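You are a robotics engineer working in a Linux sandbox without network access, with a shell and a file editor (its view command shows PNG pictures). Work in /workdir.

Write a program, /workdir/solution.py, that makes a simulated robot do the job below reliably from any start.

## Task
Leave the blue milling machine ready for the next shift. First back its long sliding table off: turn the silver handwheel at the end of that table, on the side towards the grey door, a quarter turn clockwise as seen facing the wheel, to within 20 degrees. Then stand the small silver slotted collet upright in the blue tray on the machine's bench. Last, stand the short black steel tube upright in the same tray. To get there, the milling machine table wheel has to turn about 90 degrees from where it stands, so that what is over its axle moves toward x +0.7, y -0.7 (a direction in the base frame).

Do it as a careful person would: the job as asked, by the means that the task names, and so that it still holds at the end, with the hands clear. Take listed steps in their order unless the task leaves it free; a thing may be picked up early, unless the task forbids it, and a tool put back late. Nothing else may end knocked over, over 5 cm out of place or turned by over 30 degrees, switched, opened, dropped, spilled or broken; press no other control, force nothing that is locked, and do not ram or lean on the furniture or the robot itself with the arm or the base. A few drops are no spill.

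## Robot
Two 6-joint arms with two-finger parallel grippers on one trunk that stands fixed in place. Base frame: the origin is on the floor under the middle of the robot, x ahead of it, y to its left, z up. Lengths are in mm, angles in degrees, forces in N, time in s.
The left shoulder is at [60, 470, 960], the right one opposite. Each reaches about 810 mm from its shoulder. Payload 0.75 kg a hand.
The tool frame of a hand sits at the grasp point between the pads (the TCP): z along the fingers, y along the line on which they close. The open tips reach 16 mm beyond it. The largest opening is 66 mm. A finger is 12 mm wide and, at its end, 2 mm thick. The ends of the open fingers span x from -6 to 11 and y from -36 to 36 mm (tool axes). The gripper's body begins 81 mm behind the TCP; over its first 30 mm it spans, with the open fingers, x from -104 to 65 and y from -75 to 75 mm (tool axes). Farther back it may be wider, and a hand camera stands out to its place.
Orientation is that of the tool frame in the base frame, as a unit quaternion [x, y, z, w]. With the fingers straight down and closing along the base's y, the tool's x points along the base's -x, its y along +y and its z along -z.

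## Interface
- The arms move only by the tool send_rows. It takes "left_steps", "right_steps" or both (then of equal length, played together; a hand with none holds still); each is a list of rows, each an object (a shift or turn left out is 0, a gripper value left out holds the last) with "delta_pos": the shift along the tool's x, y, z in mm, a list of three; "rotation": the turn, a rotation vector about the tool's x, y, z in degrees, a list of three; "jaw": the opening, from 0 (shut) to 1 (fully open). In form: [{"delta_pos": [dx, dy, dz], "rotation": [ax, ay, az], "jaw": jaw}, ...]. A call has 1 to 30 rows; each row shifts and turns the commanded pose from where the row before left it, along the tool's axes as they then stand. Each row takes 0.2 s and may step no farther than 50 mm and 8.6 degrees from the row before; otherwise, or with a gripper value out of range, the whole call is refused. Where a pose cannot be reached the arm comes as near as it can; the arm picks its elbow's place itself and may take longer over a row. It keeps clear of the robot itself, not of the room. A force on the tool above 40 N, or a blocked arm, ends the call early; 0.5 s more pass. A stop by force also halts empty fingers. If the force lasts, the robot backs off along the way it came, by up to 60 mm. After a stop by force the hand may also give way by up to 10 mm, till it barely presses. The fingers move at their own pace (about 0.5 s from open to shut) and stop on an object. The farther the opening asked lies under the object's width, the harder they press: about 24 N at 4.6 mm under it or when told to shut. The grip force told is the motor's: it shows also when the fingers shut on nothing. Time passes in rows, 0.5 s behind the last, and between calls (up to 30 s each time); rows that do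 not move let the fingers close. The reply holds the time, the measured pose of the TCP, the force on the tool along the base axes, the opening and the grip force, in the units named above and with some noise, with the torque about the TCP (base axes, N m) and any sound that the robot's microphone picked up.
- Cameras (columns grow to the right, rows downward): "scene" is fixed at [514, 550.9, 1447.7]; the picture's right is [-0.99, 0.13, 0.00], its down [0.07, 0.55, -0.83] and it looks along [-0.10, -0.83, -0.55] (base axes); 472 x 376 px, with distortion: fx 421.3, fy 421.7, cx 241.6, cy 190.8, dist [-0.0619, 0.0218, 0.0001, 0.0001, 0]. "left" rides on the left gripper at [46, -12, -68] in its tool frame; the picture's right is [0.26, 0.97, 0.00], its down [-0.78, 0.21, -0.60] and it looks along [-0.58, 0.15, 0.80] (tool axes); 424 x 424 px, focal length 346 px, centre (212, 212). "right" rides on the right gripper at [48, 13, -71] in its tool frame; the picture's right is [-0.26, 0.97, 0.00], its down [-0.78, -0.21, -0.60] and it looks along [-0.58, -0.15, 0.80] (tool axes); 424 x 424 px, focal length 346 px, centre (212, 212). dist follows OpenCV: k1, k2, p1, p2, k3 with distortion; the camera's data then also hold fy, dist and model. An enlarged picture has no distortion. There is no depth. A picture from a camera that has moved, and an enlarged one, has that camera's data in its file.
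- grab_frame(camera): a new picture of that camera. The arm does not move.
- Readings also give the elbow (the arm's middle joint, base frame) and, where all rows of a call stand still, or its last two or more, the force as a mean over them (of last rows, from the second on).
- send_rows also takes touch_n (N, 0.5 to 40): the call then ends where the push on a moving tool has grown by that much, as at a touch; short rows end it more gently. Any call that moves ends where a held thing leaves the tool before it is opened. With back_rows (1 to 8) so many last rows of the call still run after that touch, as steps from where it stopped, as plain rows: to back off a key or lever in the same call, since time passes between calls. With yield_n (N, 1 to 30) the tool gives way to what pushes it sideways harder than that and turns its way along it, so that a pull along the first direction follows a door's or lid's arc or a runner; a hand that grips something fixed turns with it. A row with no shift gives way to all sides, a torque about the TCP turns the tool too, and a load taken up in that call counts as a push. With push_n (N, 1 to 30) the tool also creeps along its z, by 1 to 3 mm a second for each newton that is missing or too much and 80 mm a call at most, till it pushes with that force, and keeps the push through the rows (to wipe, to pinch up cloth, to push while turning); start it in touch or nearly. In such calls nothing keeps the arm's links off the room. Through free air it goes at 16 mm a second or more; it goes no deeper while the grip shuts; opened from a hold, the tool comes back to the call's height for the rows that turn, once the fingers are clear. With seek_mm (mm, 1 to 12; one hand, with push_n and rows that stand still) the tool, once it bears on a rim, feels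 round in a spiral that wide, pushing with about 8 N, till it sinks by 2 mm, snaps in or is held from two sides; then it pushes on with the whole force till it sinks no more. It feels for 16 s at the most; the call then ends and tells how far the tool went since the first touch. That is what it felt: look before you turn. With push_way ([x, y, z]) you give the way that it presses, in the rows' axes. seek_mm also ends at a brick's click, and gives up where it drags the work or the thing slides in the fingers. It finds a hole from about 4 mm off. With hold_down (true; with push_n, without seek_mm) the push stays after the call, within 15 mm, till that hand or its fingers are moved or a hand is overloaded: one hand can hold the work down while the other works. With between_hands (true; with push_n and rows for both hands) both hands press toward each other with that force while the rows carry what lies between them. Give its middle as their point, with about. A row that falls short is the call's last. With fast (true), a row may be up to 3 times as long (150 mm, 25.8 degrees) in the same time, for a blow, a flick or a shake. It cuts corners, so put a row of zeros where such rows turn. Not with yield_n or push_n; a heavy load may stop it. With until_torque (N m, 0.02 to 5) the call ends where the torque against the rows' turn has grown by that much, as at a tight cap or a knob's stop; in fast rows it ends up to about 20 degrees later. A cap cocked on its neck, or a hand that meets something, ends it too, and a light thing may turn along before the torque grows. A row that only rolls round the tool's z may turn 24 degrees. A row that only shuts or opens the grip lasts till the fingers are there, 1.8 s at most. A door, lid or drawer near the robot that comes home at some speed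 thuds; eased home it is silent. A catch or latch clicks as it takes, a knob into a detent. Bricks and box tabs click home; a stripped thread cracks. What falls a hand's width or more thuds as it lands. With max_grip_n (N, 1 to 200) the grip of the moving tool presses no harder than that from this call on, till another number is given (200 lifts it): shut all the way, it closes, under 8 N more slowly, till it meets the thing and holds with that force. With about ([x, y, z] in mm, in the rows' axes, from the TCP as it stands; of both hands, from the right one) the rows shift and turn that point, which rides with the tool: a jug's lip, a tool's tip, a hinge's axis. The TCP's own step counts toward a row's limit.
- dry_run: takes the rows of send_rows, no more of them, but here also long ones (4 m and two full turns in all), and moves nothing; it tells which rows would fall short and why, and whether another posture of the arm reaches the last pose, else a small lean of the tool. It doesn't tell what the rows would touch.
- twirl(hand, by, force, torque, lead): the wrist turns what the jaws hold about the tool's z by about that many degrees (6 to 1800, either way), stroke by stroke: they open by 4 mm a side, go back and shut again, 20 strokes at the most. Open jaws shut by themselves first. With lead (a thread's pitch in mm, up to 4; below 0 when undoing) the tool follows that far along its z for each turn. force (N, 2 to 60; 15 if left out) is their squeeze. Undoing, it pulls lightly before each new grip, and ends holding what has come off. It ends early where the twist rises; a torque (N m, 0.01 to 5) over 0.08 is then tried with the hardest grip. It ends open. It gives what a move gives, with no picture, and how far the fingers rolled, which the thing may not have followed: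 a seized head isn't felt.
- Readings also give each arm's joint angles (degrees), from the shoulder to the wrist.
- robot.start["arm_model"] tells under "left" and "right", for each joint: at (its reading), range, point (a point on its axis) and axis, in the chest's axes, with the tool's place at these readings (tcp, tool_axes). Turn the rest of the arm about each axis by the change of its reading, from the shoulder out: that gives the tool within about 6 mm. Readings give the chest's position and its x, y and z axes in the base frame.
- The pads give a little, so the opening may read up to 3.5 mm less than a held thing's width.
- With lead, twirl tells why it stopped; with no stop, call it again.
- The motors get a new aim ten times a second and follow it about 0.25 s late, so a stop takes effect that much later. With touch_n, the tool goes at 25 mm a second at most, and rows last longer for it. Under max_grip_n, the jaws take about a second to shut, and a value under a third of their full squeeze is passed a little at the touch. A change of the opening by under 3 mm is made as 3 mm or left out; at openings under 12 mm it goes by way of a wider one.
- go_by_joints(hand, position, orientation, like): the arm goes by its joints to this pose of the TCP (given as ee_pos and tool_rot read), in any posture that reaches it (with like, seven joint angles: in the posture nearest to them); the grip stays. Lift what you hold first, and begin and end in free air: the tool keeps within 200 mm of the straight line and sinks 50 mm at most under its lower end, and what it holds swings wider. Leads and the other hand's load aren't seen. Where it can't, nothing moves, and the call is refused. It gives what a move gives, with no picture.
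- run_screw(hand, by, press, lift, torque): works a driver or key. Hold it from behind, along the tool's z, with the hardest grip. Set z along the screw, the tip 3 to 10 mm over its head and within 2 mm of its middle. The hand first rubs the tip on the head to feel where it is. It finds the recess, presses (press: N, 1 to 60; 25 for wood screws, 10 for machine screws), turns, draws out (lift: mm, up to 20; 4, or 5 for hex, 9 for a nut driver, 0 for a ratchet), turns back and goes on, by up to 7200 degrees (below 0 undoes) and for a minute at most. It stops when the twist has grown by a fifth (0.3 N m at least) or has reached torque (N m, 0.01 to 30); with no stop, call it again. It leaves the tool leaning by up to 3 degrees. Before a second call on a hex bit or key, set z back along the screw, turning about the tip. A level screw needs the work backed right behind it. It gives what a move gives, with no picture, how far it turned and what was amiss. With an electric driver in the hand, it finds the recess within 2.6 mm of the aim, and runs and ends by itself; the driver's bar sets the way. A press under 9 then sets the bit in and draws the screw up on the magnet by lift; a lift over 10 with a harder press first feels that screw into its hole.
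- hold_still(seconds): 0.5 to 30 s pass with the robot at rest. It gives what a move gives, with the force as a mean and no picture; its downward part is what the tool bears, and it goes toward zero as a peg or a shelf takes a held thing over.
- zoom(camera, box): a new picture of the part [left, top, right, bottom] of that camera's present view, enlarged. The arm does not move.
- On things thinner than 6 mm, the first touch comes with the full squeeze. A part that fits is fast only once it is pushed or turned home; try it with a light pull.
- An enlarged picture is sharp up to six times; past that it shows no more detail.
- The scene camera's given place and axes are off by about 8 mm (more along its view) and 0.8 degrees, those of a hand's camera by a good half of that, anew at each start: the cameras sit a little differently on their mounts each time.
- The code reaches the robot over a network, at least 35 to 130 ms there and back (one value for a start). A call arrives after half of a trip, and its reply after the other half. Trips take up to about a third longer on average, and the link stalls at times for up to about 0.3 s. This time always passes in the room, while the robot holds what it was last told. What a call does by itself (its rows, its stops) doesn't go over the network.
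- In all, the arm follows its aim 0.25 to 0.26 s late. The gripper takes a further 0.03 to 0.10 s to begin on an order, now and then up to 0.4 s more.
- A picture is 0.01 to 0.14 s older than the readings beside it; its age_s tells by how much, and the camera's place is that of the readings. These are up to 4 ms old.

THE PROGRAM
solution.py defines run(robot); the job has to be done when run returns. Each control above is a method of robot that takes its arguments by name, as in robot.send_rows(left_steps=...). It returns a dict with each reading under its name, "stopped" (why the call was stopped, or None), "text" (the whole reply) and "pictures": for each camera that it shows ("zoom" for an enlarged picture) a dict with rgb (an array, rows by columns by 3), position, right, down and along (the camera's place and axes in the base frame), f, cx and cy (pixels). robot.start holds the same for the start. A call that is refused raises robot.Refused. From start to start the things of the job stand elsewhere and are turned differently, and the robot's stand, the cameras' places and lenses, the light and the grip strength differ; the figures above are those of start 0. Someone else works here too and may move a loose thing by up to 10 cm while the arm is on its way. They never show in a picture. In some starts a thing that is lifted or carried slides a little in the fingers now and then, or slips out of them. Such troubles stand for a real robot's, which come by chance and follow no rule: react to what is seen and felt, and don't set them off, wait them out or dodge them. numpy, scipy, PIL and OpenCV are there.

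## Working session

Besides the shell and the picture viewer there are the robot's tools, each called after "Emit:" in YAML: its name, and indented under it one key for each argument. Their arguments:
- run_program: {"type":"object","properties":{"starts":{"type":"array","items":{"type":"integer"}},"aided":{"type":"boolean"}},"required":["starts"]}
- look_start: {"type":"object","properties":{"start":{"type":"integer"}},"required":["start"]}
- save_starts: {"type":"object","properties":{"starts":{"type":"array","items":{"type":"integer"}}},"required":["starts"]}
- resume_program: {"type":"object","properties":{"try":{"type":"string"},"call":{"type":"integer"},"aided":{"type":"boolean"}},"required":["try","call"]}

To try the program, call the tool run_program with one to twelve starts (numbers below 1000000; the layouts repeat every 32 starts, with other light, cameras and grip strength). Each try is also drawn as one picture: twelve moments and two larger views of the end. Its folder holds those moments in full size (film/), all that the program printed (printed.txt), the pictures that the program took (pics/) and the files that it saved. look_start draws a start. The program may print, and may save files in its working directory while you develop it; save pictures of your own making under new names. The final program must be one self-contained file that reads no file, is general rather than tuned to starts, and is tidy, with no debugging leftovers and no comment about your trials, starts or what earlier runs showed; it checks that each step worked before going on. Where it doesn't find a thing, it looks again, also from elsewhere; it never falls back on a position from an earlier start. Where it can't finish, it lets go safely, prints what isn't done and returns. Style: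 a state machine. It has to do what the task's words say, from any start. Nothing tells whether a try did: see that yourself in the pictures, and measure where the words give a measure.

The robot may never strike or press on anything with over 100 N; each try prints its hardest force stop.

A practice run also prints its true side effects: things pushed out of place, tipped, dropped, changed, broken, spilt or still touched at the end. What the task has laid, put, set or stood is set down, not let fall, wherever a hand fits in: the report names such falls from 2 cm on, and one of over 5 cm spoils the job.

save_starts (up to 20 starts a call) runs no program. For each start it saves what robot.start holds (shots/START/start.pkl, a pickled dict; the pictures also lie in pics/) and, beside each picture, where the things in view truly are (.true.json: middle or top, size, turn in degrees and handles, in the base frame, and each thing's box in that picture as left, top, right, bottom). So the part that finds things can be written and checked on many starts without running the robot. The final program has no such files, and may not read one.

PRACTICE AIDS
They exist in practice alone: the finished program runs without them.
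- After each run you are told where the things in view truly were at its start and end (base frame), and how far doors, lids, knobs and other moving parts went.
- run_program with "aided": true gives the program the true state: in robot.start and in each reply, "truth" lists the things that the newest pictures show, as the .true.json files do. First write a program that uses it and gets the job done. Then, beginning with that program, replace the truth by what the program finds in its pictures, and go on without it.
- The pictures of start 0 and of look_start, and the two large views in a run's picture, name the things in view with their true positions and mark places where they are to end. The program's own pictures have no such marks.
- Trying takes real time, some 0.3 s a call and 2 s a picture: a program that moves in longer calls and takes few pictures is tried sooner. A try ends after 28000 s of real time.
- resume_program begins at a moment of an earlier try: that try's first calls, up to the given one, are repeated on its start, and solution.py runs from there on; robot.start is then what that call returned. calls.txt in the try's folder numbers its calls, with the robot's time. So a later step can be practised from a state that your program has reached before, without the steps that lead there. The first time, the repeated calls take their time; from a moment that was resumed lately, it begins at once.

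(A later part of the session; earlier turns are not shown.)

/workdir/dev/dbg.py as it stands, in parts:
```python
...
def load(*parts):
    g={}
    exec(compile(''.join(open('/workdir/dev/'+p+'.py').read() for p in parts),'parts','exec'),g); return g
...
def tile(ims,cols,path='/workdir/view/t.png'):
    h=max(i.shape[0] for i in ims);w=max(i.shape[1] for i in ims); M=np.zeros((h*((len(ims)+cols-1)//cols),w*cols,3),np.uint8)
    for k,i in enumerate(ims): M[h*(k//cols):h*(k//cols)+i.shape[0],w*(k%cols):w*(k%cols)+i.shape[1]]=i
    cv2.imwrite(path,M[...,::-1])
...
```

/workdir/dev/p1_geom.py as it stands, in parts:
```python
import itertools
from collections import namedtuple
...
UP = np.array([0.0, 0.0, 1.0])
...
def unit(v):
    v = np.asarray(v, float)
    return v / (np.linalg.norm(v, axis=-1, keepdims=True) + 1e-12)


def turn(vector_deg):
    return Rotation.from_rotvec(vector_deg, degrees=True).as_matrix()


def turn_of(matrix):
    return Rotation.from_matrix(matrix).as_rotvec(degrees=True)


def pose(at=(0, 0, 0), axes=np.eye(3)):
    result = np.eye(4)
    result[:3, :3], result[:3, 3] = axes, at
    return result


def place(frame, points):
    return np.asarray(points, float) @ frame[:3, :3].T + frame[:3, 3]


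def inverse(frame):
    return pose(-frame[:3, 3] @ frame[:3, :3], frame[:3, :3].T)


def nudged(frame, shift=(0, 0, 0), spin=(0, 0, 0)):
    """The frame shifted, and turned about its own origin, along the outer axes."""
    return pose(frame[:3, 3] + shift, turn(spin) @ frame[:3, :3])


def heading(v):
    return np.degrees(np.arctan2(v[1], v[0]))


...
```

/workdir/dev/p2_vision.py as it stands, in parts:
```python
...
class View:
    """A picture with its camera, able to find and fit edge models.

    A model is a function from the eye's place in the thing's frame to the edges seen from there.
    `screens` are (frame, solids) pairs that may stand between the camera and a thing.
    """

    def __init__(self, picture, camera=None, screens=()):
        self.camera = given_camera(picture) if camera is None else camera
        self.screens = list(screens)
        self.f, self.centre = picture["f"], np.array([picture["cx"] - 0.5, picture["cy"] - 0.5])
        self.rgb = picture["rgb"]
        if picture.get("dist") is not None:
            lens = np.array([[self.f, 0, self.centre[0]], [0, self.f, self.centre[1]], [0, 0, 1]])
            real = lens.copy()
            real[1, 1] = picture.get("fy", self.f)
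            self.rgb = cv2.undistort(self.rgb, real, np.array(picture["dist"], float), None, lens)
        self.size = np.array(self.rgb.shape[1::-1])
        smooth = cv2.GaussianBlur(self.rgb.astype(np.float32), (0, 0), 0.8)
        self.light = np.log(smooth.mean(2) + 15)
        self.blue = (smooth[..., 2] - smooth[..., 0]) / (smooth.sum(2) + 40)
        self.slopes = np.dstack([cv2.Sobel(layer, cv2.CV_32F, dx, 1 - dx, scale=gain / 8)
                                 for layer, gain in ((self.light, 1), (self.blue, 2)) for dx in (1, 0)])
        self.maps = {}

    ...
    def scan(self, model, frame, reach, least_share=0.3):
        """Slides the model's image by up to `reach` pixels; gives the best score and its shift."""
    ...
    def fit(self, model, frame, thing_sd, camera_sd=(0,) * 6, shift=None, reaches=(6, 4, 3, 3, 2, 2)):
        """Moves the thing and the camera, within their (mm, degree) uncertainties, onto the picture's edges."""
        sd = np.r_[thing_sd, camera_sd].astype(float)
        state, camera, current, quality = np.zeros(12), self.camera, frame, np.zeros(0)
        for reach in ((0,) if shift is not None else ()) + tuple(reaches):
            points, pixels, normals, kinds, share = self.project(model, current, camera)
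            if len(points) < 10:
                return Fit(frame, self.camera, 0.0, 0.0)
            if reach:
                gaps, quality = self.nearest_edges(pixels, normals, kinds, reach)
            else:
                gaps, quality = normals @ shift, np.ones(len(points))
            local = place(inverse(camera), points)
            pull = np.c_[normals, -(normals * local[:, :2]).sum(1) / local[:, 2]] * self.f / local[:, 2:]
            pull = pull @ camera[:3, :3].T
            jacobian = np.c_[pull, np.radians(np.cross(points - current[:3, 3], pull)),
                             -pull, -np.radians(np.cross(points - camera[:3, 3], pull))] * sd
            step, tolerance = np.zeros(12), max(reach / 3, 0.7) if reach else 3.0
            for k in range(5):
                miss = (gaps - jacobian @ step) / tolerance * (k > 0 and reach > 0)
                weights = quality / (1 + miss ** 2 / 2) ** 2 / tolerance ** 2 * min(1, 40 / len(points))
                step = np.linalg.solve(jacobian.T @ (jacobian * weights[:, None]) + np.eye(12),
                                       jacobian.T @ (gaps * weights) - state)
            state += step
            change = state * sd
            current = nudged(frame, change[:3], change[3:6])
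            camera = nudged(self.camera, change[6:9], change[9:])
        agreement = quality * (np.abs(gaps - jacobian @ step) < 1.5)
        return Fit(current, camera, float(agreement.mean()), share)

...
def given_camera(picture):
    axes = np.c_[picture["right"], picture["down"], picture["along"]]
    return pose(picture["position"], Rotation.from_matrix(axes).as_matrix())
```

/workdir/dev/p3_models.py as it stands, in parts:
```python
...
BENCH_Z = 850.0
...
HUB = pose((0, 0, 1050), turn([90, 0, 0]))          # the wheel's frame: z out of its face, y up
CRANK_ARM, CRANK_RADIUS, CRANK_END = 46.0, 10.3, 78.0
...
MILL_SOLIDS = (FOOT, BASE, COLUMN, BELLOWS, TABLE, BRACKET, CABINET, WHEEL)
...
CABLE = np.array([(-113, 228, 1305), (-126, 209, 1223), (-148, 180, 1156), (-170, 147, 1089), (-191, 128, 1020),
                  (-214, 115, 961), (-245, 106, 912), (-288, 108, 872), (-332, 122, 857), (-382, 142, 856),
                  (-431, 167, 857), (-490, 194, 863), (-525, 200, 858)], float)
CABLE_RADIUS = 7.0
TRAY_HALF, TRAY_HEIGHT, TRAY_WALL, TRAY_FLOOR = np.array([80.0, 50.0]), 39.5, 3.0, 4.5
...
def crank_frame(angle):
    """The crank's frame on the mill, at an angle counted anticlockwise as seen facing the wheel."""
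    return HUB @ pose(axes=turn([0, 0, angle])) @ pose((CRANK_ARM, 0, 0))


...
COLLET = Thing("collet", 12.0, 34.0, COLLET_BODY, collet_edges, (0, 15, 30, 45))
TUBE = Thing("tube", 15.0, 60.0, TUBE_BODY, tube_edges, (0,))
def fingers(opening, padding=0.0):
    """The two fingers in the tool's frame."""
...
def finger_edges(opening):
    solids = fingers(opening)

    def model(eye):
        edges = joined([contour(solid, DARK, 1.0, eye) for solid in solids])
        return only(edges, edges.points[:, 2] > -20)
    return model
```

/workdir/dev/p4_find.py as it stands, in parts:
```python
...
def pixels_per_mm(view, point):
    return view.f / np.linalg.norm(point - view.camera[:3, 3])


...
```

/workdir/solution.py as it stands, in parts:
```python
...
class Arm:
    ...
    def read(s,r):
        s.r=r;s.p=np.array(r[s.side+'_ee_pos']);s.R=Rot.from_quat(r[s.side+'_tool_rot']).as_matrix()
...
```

```bash
cd /workdir/dev; cat > p5_arm.py <<'E'


# ---------------------------------------------------------------- the arms

FULL_OPENING = 66.0
PAD = np.array([2.5, 0.0, 4.0])         # where a thing's axis should cross between the pads, in the tool's frame


class Setback(Exception):
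    """A step did not work; the state machine decides how to go on."""


def aim(azimuth, pitch, roll=0.0):
    """Tool axes: fingers straight down at pitch 0, level toward the azimuth at pitch 90."""
    return turn([0, 0, azimuth]) @ turn([0, 180 - pitch, 0]) @ turn([0, 0, roll])


def tool_at(point, axes):
    return pose(point - axes @ PAD, axes)


def backed(tool, distance):
    return nudged(tool, -tool[:3, 2] * distance)


def hand_balls(side, opening):
    """The hand as balls (x, y, z, radius) in the tool's frame."""
    camera_y = 14 if side == "right" else -14
    balls = [(54, camera_y, -80, 15), (38, camera_y, -88, 12), (-82, 7, -121, 25), (-82, -7, -121, 25),
             (-48, 0, -125, 16), (-18, 0, -90, 22), (18, 0, -90, 22), (0, 0, -122, 33), (0, 0, -160, 37),
             (0, 0, -200, 38)] + [(0, y, -82, 21) for y in (-60, -35, 35, 60)]
    for back, k, edge in itertools.product((2, 12, 25, 40, 57, 72), (1, -1), (1, -1)):
        radius = max(0.8 + 0.165 * back, 2.5)
        half_width = 5 + 0.3 * min(back, 62) - 0.7 * radius
        balls.append((3 - 0.06 * back + edge * half_width, k * (opening / 2 + 0.8 + 0.25 * back), 15 - back, radius))
    return np.array(balls, float)


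class Arm:
    """One arm. Poses given to it and read from it are true ones: the readings corrected by what was seen."""

    def __init__(self, robot, side):
        start = robot.start
        self.robot, self.side = robot, side
        joints = np.array(start["arm_model"][side]["point"])
        self.shoulder = joints[1] + start["chest position"]
        self.upper, self.fore = np.linalg.norm(joints[3] - joints[1]), np.linalg.norm(joints[5] - joints[3])
        self.hand = np.linalg.norm(start["arm_model"][side]["tcp"] - joints[5])
        self.take_readings(start)
        self.command = self.reading
        self.given_mount = inverse(self.reading) @ given_camera(start["pictures"][side])
        self.mount, self.mount_score = self.given_mount, 0.0
        self.error, self.error_known = np.eye(4), False

    def take_readings(self, reply):
        axes = Rotation.from_quat(reply[self.side + "_tool_rot"]).as_matrix()
        self.reading = pose(reply[self.side + "_ee_pos"], axes)
        self.opening = reply[self.side + "_opening"]

    @property
    def tool(self):
        return self.reading @ self.error

    def azimuth(self, point):
        return heading(point - self.shoulder)

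    def posture(self, tools):
        """Elbows, wrists and a measure of strain (infinite out of reach) for an array of tool poses."""
        tools = tools @ inverse(self.error)
        pointing = tools[:, :3, 2]
        wrists = tools[:, :3, 3] - self.hand * pointing
        span = wrists - self.shoulder
        length = np.linalg.norm(span, axis=1)
        outward = unit(span * [1, 1, 0])
        sideways = np.cross(UP, outward)
        cosine = (self.upper ** 2 + length ** 2 - self.fore ** 2) / (2 * self.upper * length)
        rise = np.arcsin(span[:, 2] / length) + np.arccos(np.clip(cosine, -1, 1))
        elbows = self.shoulder + self.upper * (np.cos(rise)[:, None] * outward + np.sin(rise)[:, None] * UP)
        forearm = unit(wrists - elbows)
        below = np.cross(sideways, forearm)
        side, down = (pointing * sideways).sum(1), (pointing * below).sum(1)
        twist = np.arctan2(side * np.sign(down), np.abs(down) + 0.04)
        bend = np.degrees(np.arccos(np.clip((pointing * forearm).sum(1), -1, 1))) * np.sign(down)
        hinge = np.cos(twist)[:, None] * sideways - np.sin(twist)[:, None] * below
        roll = np.degrees(np.arctan2((tools[:, :3, 0] * hinge).sum(1), (tools[:, :3, 1] * hinge).sum(1)))
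        slack = self.upper + self.fore - length
        strain = np.maximum(1 - slack / 70, 0) ** 2 * 2 + twist ** 2 + (roll / 150) ** 4
        strain += np.maximum(1 - np.hypot(span[:, 0], span[:, 1]) / 230, 0) * 3
        possible = (slack > 7) & (np.hypot(span[:, 0], span[:, 1]) > 110) & (np.abs(twist) < np.radians(78)) \
            & (bend > -95) & (bend < 118) & (np.abs(roll) < 168) & (rise > np.radians(13)) & (outward[:, 0] > -0.3)
        return elbows, wrists, np.where(possible, strain, np.inf)

    def balls(self, tools, opening):
        """Centres and radii of balls that cover the hand and the links, and the strain, for each tool pose."""
        elbows, wrists, strain = self.posture(tools)
        hand = hand_balls(self.side, opening)
        links = [elbows + (wrists - elbows) * k / 6 for k in range(6)]
        links += [self.shoulder + (elbows - self.shoulder) * k / 4 for k in range(4)]
        centres = np.concatenate([carried(tools, hand[:, :3]), np.stack(links, axis=1)], axis=1)
        return centres, np.r_[hand[:, 3], np.full(len(links), 38.0)], strain

    def between(self, start, end, spacing=20.0, degrees=5.0):
        """Tool poses from one pose to another, swinging about the shoulder."""
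        a, b = (tool[:3, 3] - self.shoulder for tool in (start, end))
        swing = (heading(b) - heading(a) + 180) % 360 - 180
        back = turn([0, 0, -swing])
        twist = turn_of(back @ end[:3, :3] @ start[:3, :3].T)
        count = int(max(np.linalg.norm(b - a) / spacing, (np.linalg.norm(twist) + abs(swing)) / degrees)) + 1
        share = np.arange(1, count + 1)[:, None] / count
        swung = turn(share * UP * swing)
        tools = np.tile(np.eye(4), (count, 1, 1))
        tools[:, :3, :3] = swung @ turn(share * twist) @ start[:3, :3]
        tools[:, :3, 3] = self.shoulder + (swung @ (a + share * (back @ b - a))[..., None])[..., 0]
        return tools

    def send(self, rows, **options):
        reply = self.robot.send_rows(**{self.side + "_steps": rows}, **options)
        self.take_readings(reply)
        return reply

    def follow(self, commands, **options):
        """Plays commanded poses, a row each. Gives the reason why it was stopped early, or None."""
        commands = list(commands) + [commands[-1]]
        for first in range(0, len(commands), 30):
            rows = []
            for command in commands[first:first + 30]:
                step = inverse(self.command) @ command
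                rows.append({"delta_pos": step[:3, 3].tolist(), "rotation": turn_of(step[:3, :3]).tolist()})
                self.command = command
            reply = self.send(rows, **options)
            if reply["stopped"]:
                self.command = self.reading
                return reply["stopped"]
        return None

    def travel(self, waypoints, spacing=20.0):
        """Goes through the waypoints. Rising joints lag the most, so rising legs aim a little higher."""
        commands, last = [], self.command
        for before, waypoint in zip([self.tool] + waypoints, waypoints):
            rise = np.clip(waypoint[2, 3] - before[2, 3], 0, 30)
            target = nudged(waypoint @ inverse(self.error), UP * rise * 0.4)
            commands += list(self.between(last, target, spacing))
            last = target
        return self.follow(commands)

    def creep(self, tool, spacing=8.0, **options):
        """A short exact move, which keeps the present lead of the command over the tool."""
        target = tool @ inverse(self.error)
        lead = self.command[:3, 3] - self.reading[:3, 3]
        axes = self.command[:3, :3] @ self.reading[:3, :3].T @ target[:3, :3]
        return self.follow(self.between(self.command, pose(target[:3, 3] + lead, axes), spacing, 3.0), **options)

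    def set_jaws(self, opening, **options):
        rows = [{"jaw": float(np.clip(opening / FULL_OPENING, 0, 1))}] + [{"delta_pos": [0, 0, 0]}] * 2
        return self.send(rows, **options)

    def picture(self, box=None):
        if box is None:
            return self.robot.grab_frame(camera=self.side)["pictures"][self.side]
        return self.robot.zoom(camera=self.side, box=box)["pictures"]["zoom"]

    def view(self, picture):
        """The picture as a view from where the camera truly is."""
        self.reading = given_camera(picture) @ inverse(self.given_mount)
        return View(picture, self.tool @ self.mount, [(self.tool, fingers(self.opening, 1.5))], self.tool[:3, 3])

    def adopt(self, camera):
        """Learns the hand's error from where its camera was found to be."""
        self.error = inverse(self.reading) @ camera @ inverse(self.mount)

    def calibrate_mount(self, picture):
        """Finds how the camera sits on the hand from where it sees the fingertips."""
        view, model = View(picture, self.given_mount), finger_edges(self.opening)
        guesses = [pose(self.given_mount[:3, 2] * depth) for depth in np.arange(-12, 12.1, 0.5)]
        (_, shift), guess = max(((view.scan(model, guess, 50), guess) for guess in guesses), key=lambda s: s[0][0])
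        guess = nudged(guess, self.given_mount[:3, :2] @ shift / pixels_per_mm(view, UP * 10))
        fit = view.fit(model, guess, (3, 3, 3, 0.5, 0.5, 0.5), reaches=(8, 6, 4, 3, 2, 2))
        if fit.score > self.mount_score:
            self.mount, self.mount_score = inverse(fit.pose) @ self.given_mount, fit.score


def carried(tools, points):
    return np.einsum("nij,kj->nki", tools[:, :3, :3], points) + tools[:, None, :3, 3]
E
cat > p6_room.py <<'E'


# ---------------------------------------------------------------- what is where, and the ways through it

STAND = np.array([(-200, -610, 0), (180, 610, 835)], float)
BENCH = np.array([(-518, -46, 0), (200, 950, BENCH_Z)], float)
MILL_BOXES = np.array([(s.corners.min(0), s.corners.max(0)) for s in MILL_SOLIDS] + [
    ((-25, 0, 1025), (25, 50, 1075)),           # the wheel's shaft
    ((-105, 130, 1079), (40, 230, 1160)),       # the tool clamped on the table
    ((-172, 185, 1110), (-90, 215, 1125)),      # its rod
    ((-125, 260, 945), (130, 560, 1170)),       # the saddle and the vice
    ((-275, 280, 1300), (100, 520, 1700)),      # the head
], float)
MARGIN = 25.0


def to_boxes(points, boxes):
    beyond = np.maximum(boxes[:, 0] - points[..., None, :], points[..., None, :] - boxes[:, 1])
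    return (np.linalg.norm(np.maximum(beyond, 0), axis=-1) + np.minimum(beyond.max(-1), 0)).min(-1)


def to_line(points, corners):
    steps, offsets = np.diff(corners, axis=0), points[..., None, :] - corners[:-1]
    share = np.clip((offsets * steps).sum(-1) / (steps ** 2).sum(-1), 0, 1)
    return np.linalg.norm(offsets - share[..., None] * steps, axis=-1).min(-1)


def to_cylinder(points, radius, low, high):
    across = np.hypot(points[..., 0], points[..., 1]) - radius
    along = np.maximum(low - points[..., 2], points[..., 2] - high)
    return np.hypot(np.maximum(across, 0), np.maximum(along, 0)) + np.minimum(np.maximum(across, along), 0)


def to_tray_walls(points):
    beyond = np.abs(points[..., :2]) - (TRAY_HALF - 11)
    across = np.linalg.norm(np.maximum(beyond, 0), axis=-1) + np.minimum(beyond.max(-1), 0) - 11
    across = np.abs(across + TRAY_WALL / 2) - TRAY_WALL / 2
    above = points[..., 2] - TRAY_HEIGHT
    return np.where(above > 0, np.hypot(np.maximum(across, 0), above), across)


Load = namedtuple("Load", "thing grip")     # grip: the thing's frame in the tool's frame


class Room:
    """The present belief about the mill, the crank, the tray and the loose things."""

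    def __init__(self, arms):
        self.arms = arms
        self.mill = self.crank = self.tray = None
        self.things = {}

    def distance(self, points, leave_out=()):
        """From the points to everything except the bench top and the robot."""
        on_mill = place(inverse(self.mill), points)
        result = np.minimum(to_boxes(on_mill, MILL_BOXES), to_line(on_mill, CABLE) - CABLE_RADIUS)
        if "crank" not in leave_out:
            if self.crank is None:
                frame, radius = HUB, CRANK_ARM + CRANK_RADIUS
            else:
                frame, radius = crank_frame(self.crank), CRANK_RADIUS
            result = np.minimum(result, to_cylinder(place(inverse(frame), on_mill), radius, 0, CRANK_END))
        if self.tray is not None:
            result = np.minimum(result, to_tray_walls(place(inverse(self.tray), points)))
        for thing, frame in self.things.items():
            if thing not in leave_out:
                local = place(inverse(frame), points)
                result = np.minimum(result, to_cylinder(local, thing.radius, -thing.height / 2, thing.height / 2))
        return result

    def judge(self, arm, tools, opening, load=None, leave_out=(), with_others=True):
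        """The clearance and the strain of each tool pose. Fingertips may come closer to the bench than the rest."""
        tools = np.array(tools).reshape(-1, 4, 4)
        clearance = np.full(len(tools), -np.inf)
        centres, radii, strain = arm.balls(tools, opening)
        centres, tools = centres[np.isfinite(strain)], tools[np.isfinite(strain)]
        if load:
            leave_out = tuple(leave_out) + (load.thing,)
        gaps = np.minimum(self.distance(centres, leave_out), to_boxes(centres, STAND[None]))
        gaps = np.minimum(gaps, to_boxes(place(inverse(self.mill), centres), BENCH[None]) + 8 * (radii < 4))
        for other in self.arms:
            if other is not arm and with_others:
                others, sizes, _ = other.balls(other.tool[None], other.opening)
                apart = np.linalg.norm(centres[:, :, None] - others[0, sizes > 12], axis=-1) - sizes[sizes > 12]
                gaps = np.minimum(gaps, apart.min(-1) - 15)
        gaps = (gaps - radii).min(1, initial=np.inf)
        if load:
            reach = load.thing.height / 2 - load.thing.radius * 0.6
            core = carried(tools, place(load.grip, np.linspace(-reach, reach, 4)[:, None] * UP))
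            gaps = np.minimum(gaps, self.distance(core, leave_out).min(1, initial=np.inf) - load.thing.radius)
        clearance[np.isfinite(strain)] = gaps
        return clearance, strain

    def cost(self, arm, tools, opening, load=None, leave_out=(), least=3.0):
        """How awkward each tool pose is: infinite where it cannot be taken."""
        clearance, strain = self.judge(arm, tools, opening, load, leave_out, with_others=False)
        return np.where(clearance > least, strain + 6 * np.exp(-(np.maximum(clearance, 0) - 3) / 7), np.inf)

    def route(self, arm, goal, load=None):
        """Waypoints of the shortest way to the goal that keeps clear, or None."""
        start = arm.tool
        ends = self.judge(arm, [start, goal], arm.opening, load)[0]
        outward = unit(((start + goal)[:3, 3] / 2 - arm.shoulder) * [1, 1, 0])
        neutral = [pose(arm.shoulder + outward * reach + UP * 130, aim(heading(outward), 20)) for reach in (300, 420)]
        stops = [start, goal] + neutral
        for tool, back, lift, pull in itertools.product((start, goal), (0, 60), (0, 50, 130), (0, 100, 220)):
            if back or lift or pull:
                inward = unit((arm.shoulder - tool[:3, 3]) * [1, 1, 0])
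                stops.append(nudged(backed(tool, back), UP * lift + inward * pull))
        places = np.array(stops)[:, :3, 3]
        lengths = np.linalg.norm(places[:, None] - places, axis=-1)

        @functools.cache
        def spare(i, j):
            tools = arm.between(stops[i], stops[j], 15, 6)
            clearance = self.judge(arm, tools, arm.opening, load)[0]
            from_ends = np.linalg.norm(tools[:, None, :3, 3] - places[:2], axis=-1)
            if not np.isfinite(ends[0]):
                clearance[(from_ends[:, 0] < 40) & ~np.isfinite(clearance)] = MARGIN
            wanted = np.minimum((np.maximum(ends, -10) - 2 + 0.2 * from_ends).min(1), MARGIN)
            return (clearance - wanted).min()

        usable = [k for k in range(2, len(stops)) if self.judge(arm, stops[k], arm.opening, load)[0][0] > 5]
        ways = [(0, 1)] + [(0, k, 1) for k in usable] + [(0, i, j, 1) for i, j in itertools.permutations(usable, 2)]
        ways.sort(key=lambda way: sum(lengths[leg] + 15 for leg in zip(way, way[1:])))
        for allowed in (0, -8):
            for way in ways:
                legs = sorted(zip(way, way[1:]), key=lambda leg: min(leg) > 1)
                if all(spare(*leg) >= allowed for leg in legs):
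                    return [stops[k] for k in way[1:]]
        return None
E
python3 - <<'E'
s=open('p1_geom.py').read(); s=s.replace("import itertools","import functools\nimport itertools"); open('p1_geom.py','w').write(s)
s=open('p2_vision.py').read()
s=s.replace("def __init__(self, picture, camera=None, screens=()):","def __init__(self, picture, camera=None, screens=(), pivot=None):")
s=s.replace("        self.screens = list(screens)\n","        self.screens = list(screens)\n        self.pivot = self.camera[:3, 3] if pivot is None else pivot\n")
s=s.replace("np.cross(points - camera[:3, 3], pull)","np.cross(points - self.pivot, pull)")
s=s.replace("camera = nudged(self.camera, change[6:9], change[9:])","camera = pose(self.pivot + change[6:9], turn(change[9:])) @ pose(-self.pivot) @ self.camera")
s=s.replace("`screens` are (frame, solids) pairs that may stand between the camera and a thing.","`screens` are (frame, solids) pairs that may stand between the camera and a thing;\n    `pivot` is the point about which the camera's place is uncertain.")
open('p2_vision.py','w').write(s)
E
cat > e2.py <<'E'
import pickle
LOG=[]
def run(robot):
    np.set_printoptions(suppress=True,precision=1,linewidth=200)
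    T={t['name']:t for t in robot.start['truth']}
    w=T['milling machine table wheel']
    R,L=Arm(robot,'right'),Arm(robot,'left'); room=Room([R,L])
    room.mill=pose((*w['pivot'][:2],0),turn([0,0,heading(w['axis'])-90])); M=room.mill
    tr=T['out tray']; room.tray=pose((*tr['top'][:2],850),turn([0,0,tr['yaw']]))
    room.things={COLLET:pose(T['collet']['centre']),TUBE:pose(T['steel spacer']['centre'])}
    send=Arm.send
    def s2(self,rows,**k):
        r=send(self,rows,**k); now=[t.get('now') for t in r['truth'] if 'wheel' in t['name']]
        print('  t',r['time'],len(rows),'lead',self.command[:3,3]-self.reading[:3,3],'F',r[self.side+'_ft_force'],'j',np.round(r[self.side+'_joint angles']),self.opening,r[self.side+'_grasp_force'],r['stopped'],now); return r
    Arm.send=s2
    def go(a,g,load=None):
        w=room.route(a,g,load); print('route',None if w is None else len(w),room.judge(a,g,a.opening,load)); a.travel(w)
    def pic(tag,box=None):
        p=R.picture(box); LOG.append((tag,p,R.reading,R.opening,R.given_mount)); return p
    go(L,pose((200,330,1100),aim(-45,0)))
    go(R,pose((340,-520,1100),aim(-10,-10))); R.calibrate_mount(pic('mount')); print('mount',R.mount_score,(R.mount-R.given_mount)[:3,3])
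    room.crank=-124.6
    hold=lambda ang: place(M@crank_frame(ang),(0,0,55))
    az=R.azimuth(hold(-150)); axes=aim(az,88,-90); print('x',axes[:,0],az)
    if axes[:,0]@M[:3,1]>0: axes=aim(az,88,90)
    look=nudged(backed(tool_at(place(M@HUB,(-20,0,90)),axes),90)); go(R,look)
    v=R.view(pic('wheel')); best=None
    for a in itertools.product((-4,0,4),repeat=3):
        v.camera=nudged(R.tool,spin=a)@R.mount; sc,sh=v.scan(mill_edges,M,25,0.05); f=v.fit(mill_edges,M,[0]*6,(5,5,5,3,3,3),sh,(10,8,6,4,3,2,2))
        if best is None or f.score>best.score: best=f
    R.adopt(best.camera); print('wheel fit',best.score,R.error[:3,3],turn_of(R.error[:3,:3]))
    g=tool_at(hold(room.crank),axes); R.travel([backed(g,50)]); pic('wheel'); R.creep(backed(g,25)); R.creep(g); print('miss',(R.tool-g)[:3,3]); pic('wheel')
    R.set_jaws(0,max_grip_n=8)
    for k in range(1,5):
        t=tool_at(hold(-124.6-22.5*k),axes); R.creep(t); print('miss',(R.tool-t)[:3,3])
    R.creep(t); print('miss',(R.tool-t)[:3,3]); pic('wheel')
    R.set_jaws(66,max_grip_n=200); R.creep(backed(R.tool,50)); room.crank-=90; go(R,look); pic('wheel')
    for th in (COLLET,TUBE):
        c=room.things[th][:3,3]; h=c+UP*(th.height/2-(10 if th is COLLET else 18)); g=tool_at(h,aim(R.azimuth(h),35))
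        go(R,backed(g,150)); pic(th.name); go(R,backed(g,75)); pic(th.name); pic(th.name,[112,12,312,212])
        R.creep(backed(g,35)); print('miss',(R.tool-backed(g,35))[:3,3]); pic(th.name); R.creep(g); print('miss',(R.tool-g)[:3,3]); pic(th.name)
        R.set_jaws(0); pic(th.name+'held'); R.travel([nudged(R.tool,UP*60)]); pic(th.name+'held')
        R.creep(nudged(g,UP*15)); print('miss',(R.tool-g)[:3,3]); R.creep(nudged(g,UP*-8),spacing=3,touch_n=4); print('miss',(R.tool-g)[:3,3]); r=R.send([{'delta_pos':[0,0,0]}]*3); print(r['text']) if th is TUBE else 0
        R.set_jaws(2*th.radius+16); R.travel([backed(R.tool,70)]); R.set_jaws(66); pic(th.name)
    pickle.dump(LOG,open('log.pkl','wb'))
E
cat p1_geom.py p2_vision.py p3_models.py p4_find.py p5_arm.py p6_room.py e2.py > ../solution.py
```

```text
(no output)
```

Emit:
run_program:
  starts: [9]
  aided: true

```text
start 9: the program ran to its end; ended at 88 s after 63 calls; force stops 2, the hardest at 40 N; side effects: bush tipped; collet tipped; collet was let fall 4 cm into its place; picture: runs/008_start9/film.png
truly, at the start (base frame, mm): milling machine table wheel middle [807.0, -152.0, 1046.0], turned to -0.0 degrees (shut -7200.0, open 7200.0); collet middle [379.0, -128.0, 867.0], turned 77.0 degrees; out tray top [611.0, -129.0, 855.0], turned 18.0 degrees; steel spacer middle [373.0, -17.0, 880.0], turned 88.0 degrees; dispatch tray middle [611.0, -129.0, 871.0], turned 18.0 degrees
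truly, at the end (base frame, mm): milling machine table wheel middle [807.0, -152.0, 1053.0], turned to 95.6 degrees (shut -7200.0, open 7200.0); collet middle [390.0, -92.0, 861.0], turned 74.0 degrees; out tray top [611.0, -129.0, 855.0], turned 18.0 degrees; steel spacer middle [369.0, -34.0, 864.0], turned -23.0 degrees; dispatch tray middle [611.0, -129.0, 871.0], turned 18.0 degrees; mill drawer unit chucks drawer middle [417.0, 90.0, 641.0], slid to 0.0 (shut 0.0, open 257.0); aluminium block middle [470.0, 580.0, 870.0], turned -80.0 degrees
truly, parts that move: milling machine table wheel turns from -7200 (shut) to 7200 (open) degrees: -0 at the start, -0 to 95.6 on the way, 95.6 at the end; milling machine cross wheel turns from -2400 (shut) to 4800 (open) degrees: -0 at the start, -0 to -0 on the way, -0 at the end; milling machine table slides from -60 (shut) to 60 (open) mm: -0 at the start, -0 to 0.7 on the way, 0.7 at the end; milling machine vice jaw slides from -1 (shut) to 46 (open) mm: 0 at the start, 0 to 0 on the way, 0 at the end; mill drawer unit chucks drawer slides from 0 (shut) to 257 (open) mm: 0 at the start, 0 to 0 on the way, 0 at the end; mill drawer unit parallels drawer slides from 0 (shut) to 257 (open) mm: 0 at the start, 0 to 0 on the way, 0 at the end
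 -11.6, -7.2] j [ 53.  -2.   0. 103.   7.  45. -11.] 65.8 0.1 None [95.6]
route 1 (array([48.5]), array([0.]))
  t 71.9 6 lead [-1.   4.4 -4.6] F [-7.5, -10.6, 0.1] j [ 53.  10.   0. 102.   9.  34. -13.] 65.8 0.0 None [95.6]
  t 73.9 7 lead [-1.   5.7 -4.4] F [-8.3, -13.4, 1.4] j [ 53.  17.   0. 100.  11.  29. -15.] 65.8 0.0 None [95.6]
miss [ 0.  -1.3 -0.1]
  t 75.7 6 lead [-0.8  5.1 -4.9] F [-9.3, -12.8, 2.7] j [ 54.  23.   0.  96.  11.  27. -15.] 65.8 0.0 None [95.6]
miss [-0.2  0.6  0.4]
  t 77.1 3 lead [-0.9  3.5 -5.2] F [-7.6, -12.9, -0.1] j [ 54.  23.   0.  96.  11.  26. -14.] 31.7 32.8 None [95.6]
  t 78.7 5 lead [ 0.4  3.2 20.4] F [-0.8, 1.2, -10.8] j [ 54.  20.   0.  90.   8.  39. -12.] 31.7 33.0 None [95.6]
  t 80.5 6 lead [-2.7  1.1 -2.8] F [3.9, 5.6, 3.9] j [ 54.  20.   0.  94.  10.  29. -14.] 31.7 33.0 None [95.6]
miss [ 3.2  2.2 38.4]
  t 82.0 17 lead [ -4.1   0.8 -42.2] F [-4.7, -6.2, -4.3] j [ 54.  20.   0.  95.  10.  29. -14.] 31.7 33.1 stopped in row 5 (right hand): the force on the tool changed by as much as was asked; the commanded pose now lies on the row's line, as far along as the tool got [95.6]
miss [ 1.5  0.4 31.4]
  t 83.2 3 lead [-0.6  0.7 -0.8] F [-8.1, -10.9, -5.1] j [ 54.  20.   0.  95.   9.  30. -13.] 31.7 32.9 None [95.6]
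time: 83.2
left_ee_pos: [199.6, 331.2, 1102.0]
left_tool_rot: [0.383, 0.924, -0.003, -0.001]
left_ft_force: [0.9, 0.4, -0.1]
left_mean force: [0.07, 0.02, 0.04]
left_wrist_torque: [0.01, -0.04, -0.01]
left_opening: 66.0
left_grasp_force: 0.0
left_joint angles: [44.5, -30.0, 0.0, 110.0, 0.3, 100.0, -0.4]
left_elbow: [-10.0, 539.1, 1250.0]
right_ee_pos: [372.0, -19.7, 933.0]
right_tool_rot: [-0.476, 0.823, 0.16, 0.263]
right_ft_force: [-8.1, -10.9, -5.1]
right_mean force: [-7.22, -10.4, -5.29]
right_wrist_torque: [0.27, -0.31, -0.03]
right_opening: 31.7
right_grasp_force: 32.9
right_joint angles: [53.6, 20.2, 0.0, 94.7, 9.2, 29.8, -13.0]
right_elbow: [154.0, -341.9, 1221.0]
right joints allow a turn about the tool's z of: [190.0, -160.0]
chest position: [-0.1, 0.2, 960.0]
chest axes: [[1.0, 0.0, 0.0], [0.0, 1.0, 0.0], [0.0, 0.0, 1.0]]
stops so far: 2, the hardest at 40 N
  t 84.5 3 lead [-0.6  0.  -1.6] F [-4.3, -6.7, -2.3] j [ 54.  20.   0.  95.   9.  30. -13.] 45.5 0.1 None [95.6]
  t 86.3 6 lead [-3.2 -4.5  4.7] F [11.9, 15.4, -0.9] j [ 54.  10.   0.  96.   7.  39. -10.] 45.5 0.1 None [95.6]
  t 87.6 3 lead [-3.  -4.2  4.9] F [10.9, 15.0, -1.1] j [ 54.  10.   0.  97.   7.  39. -10.] 65.6 0.1 None [95.6]
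```

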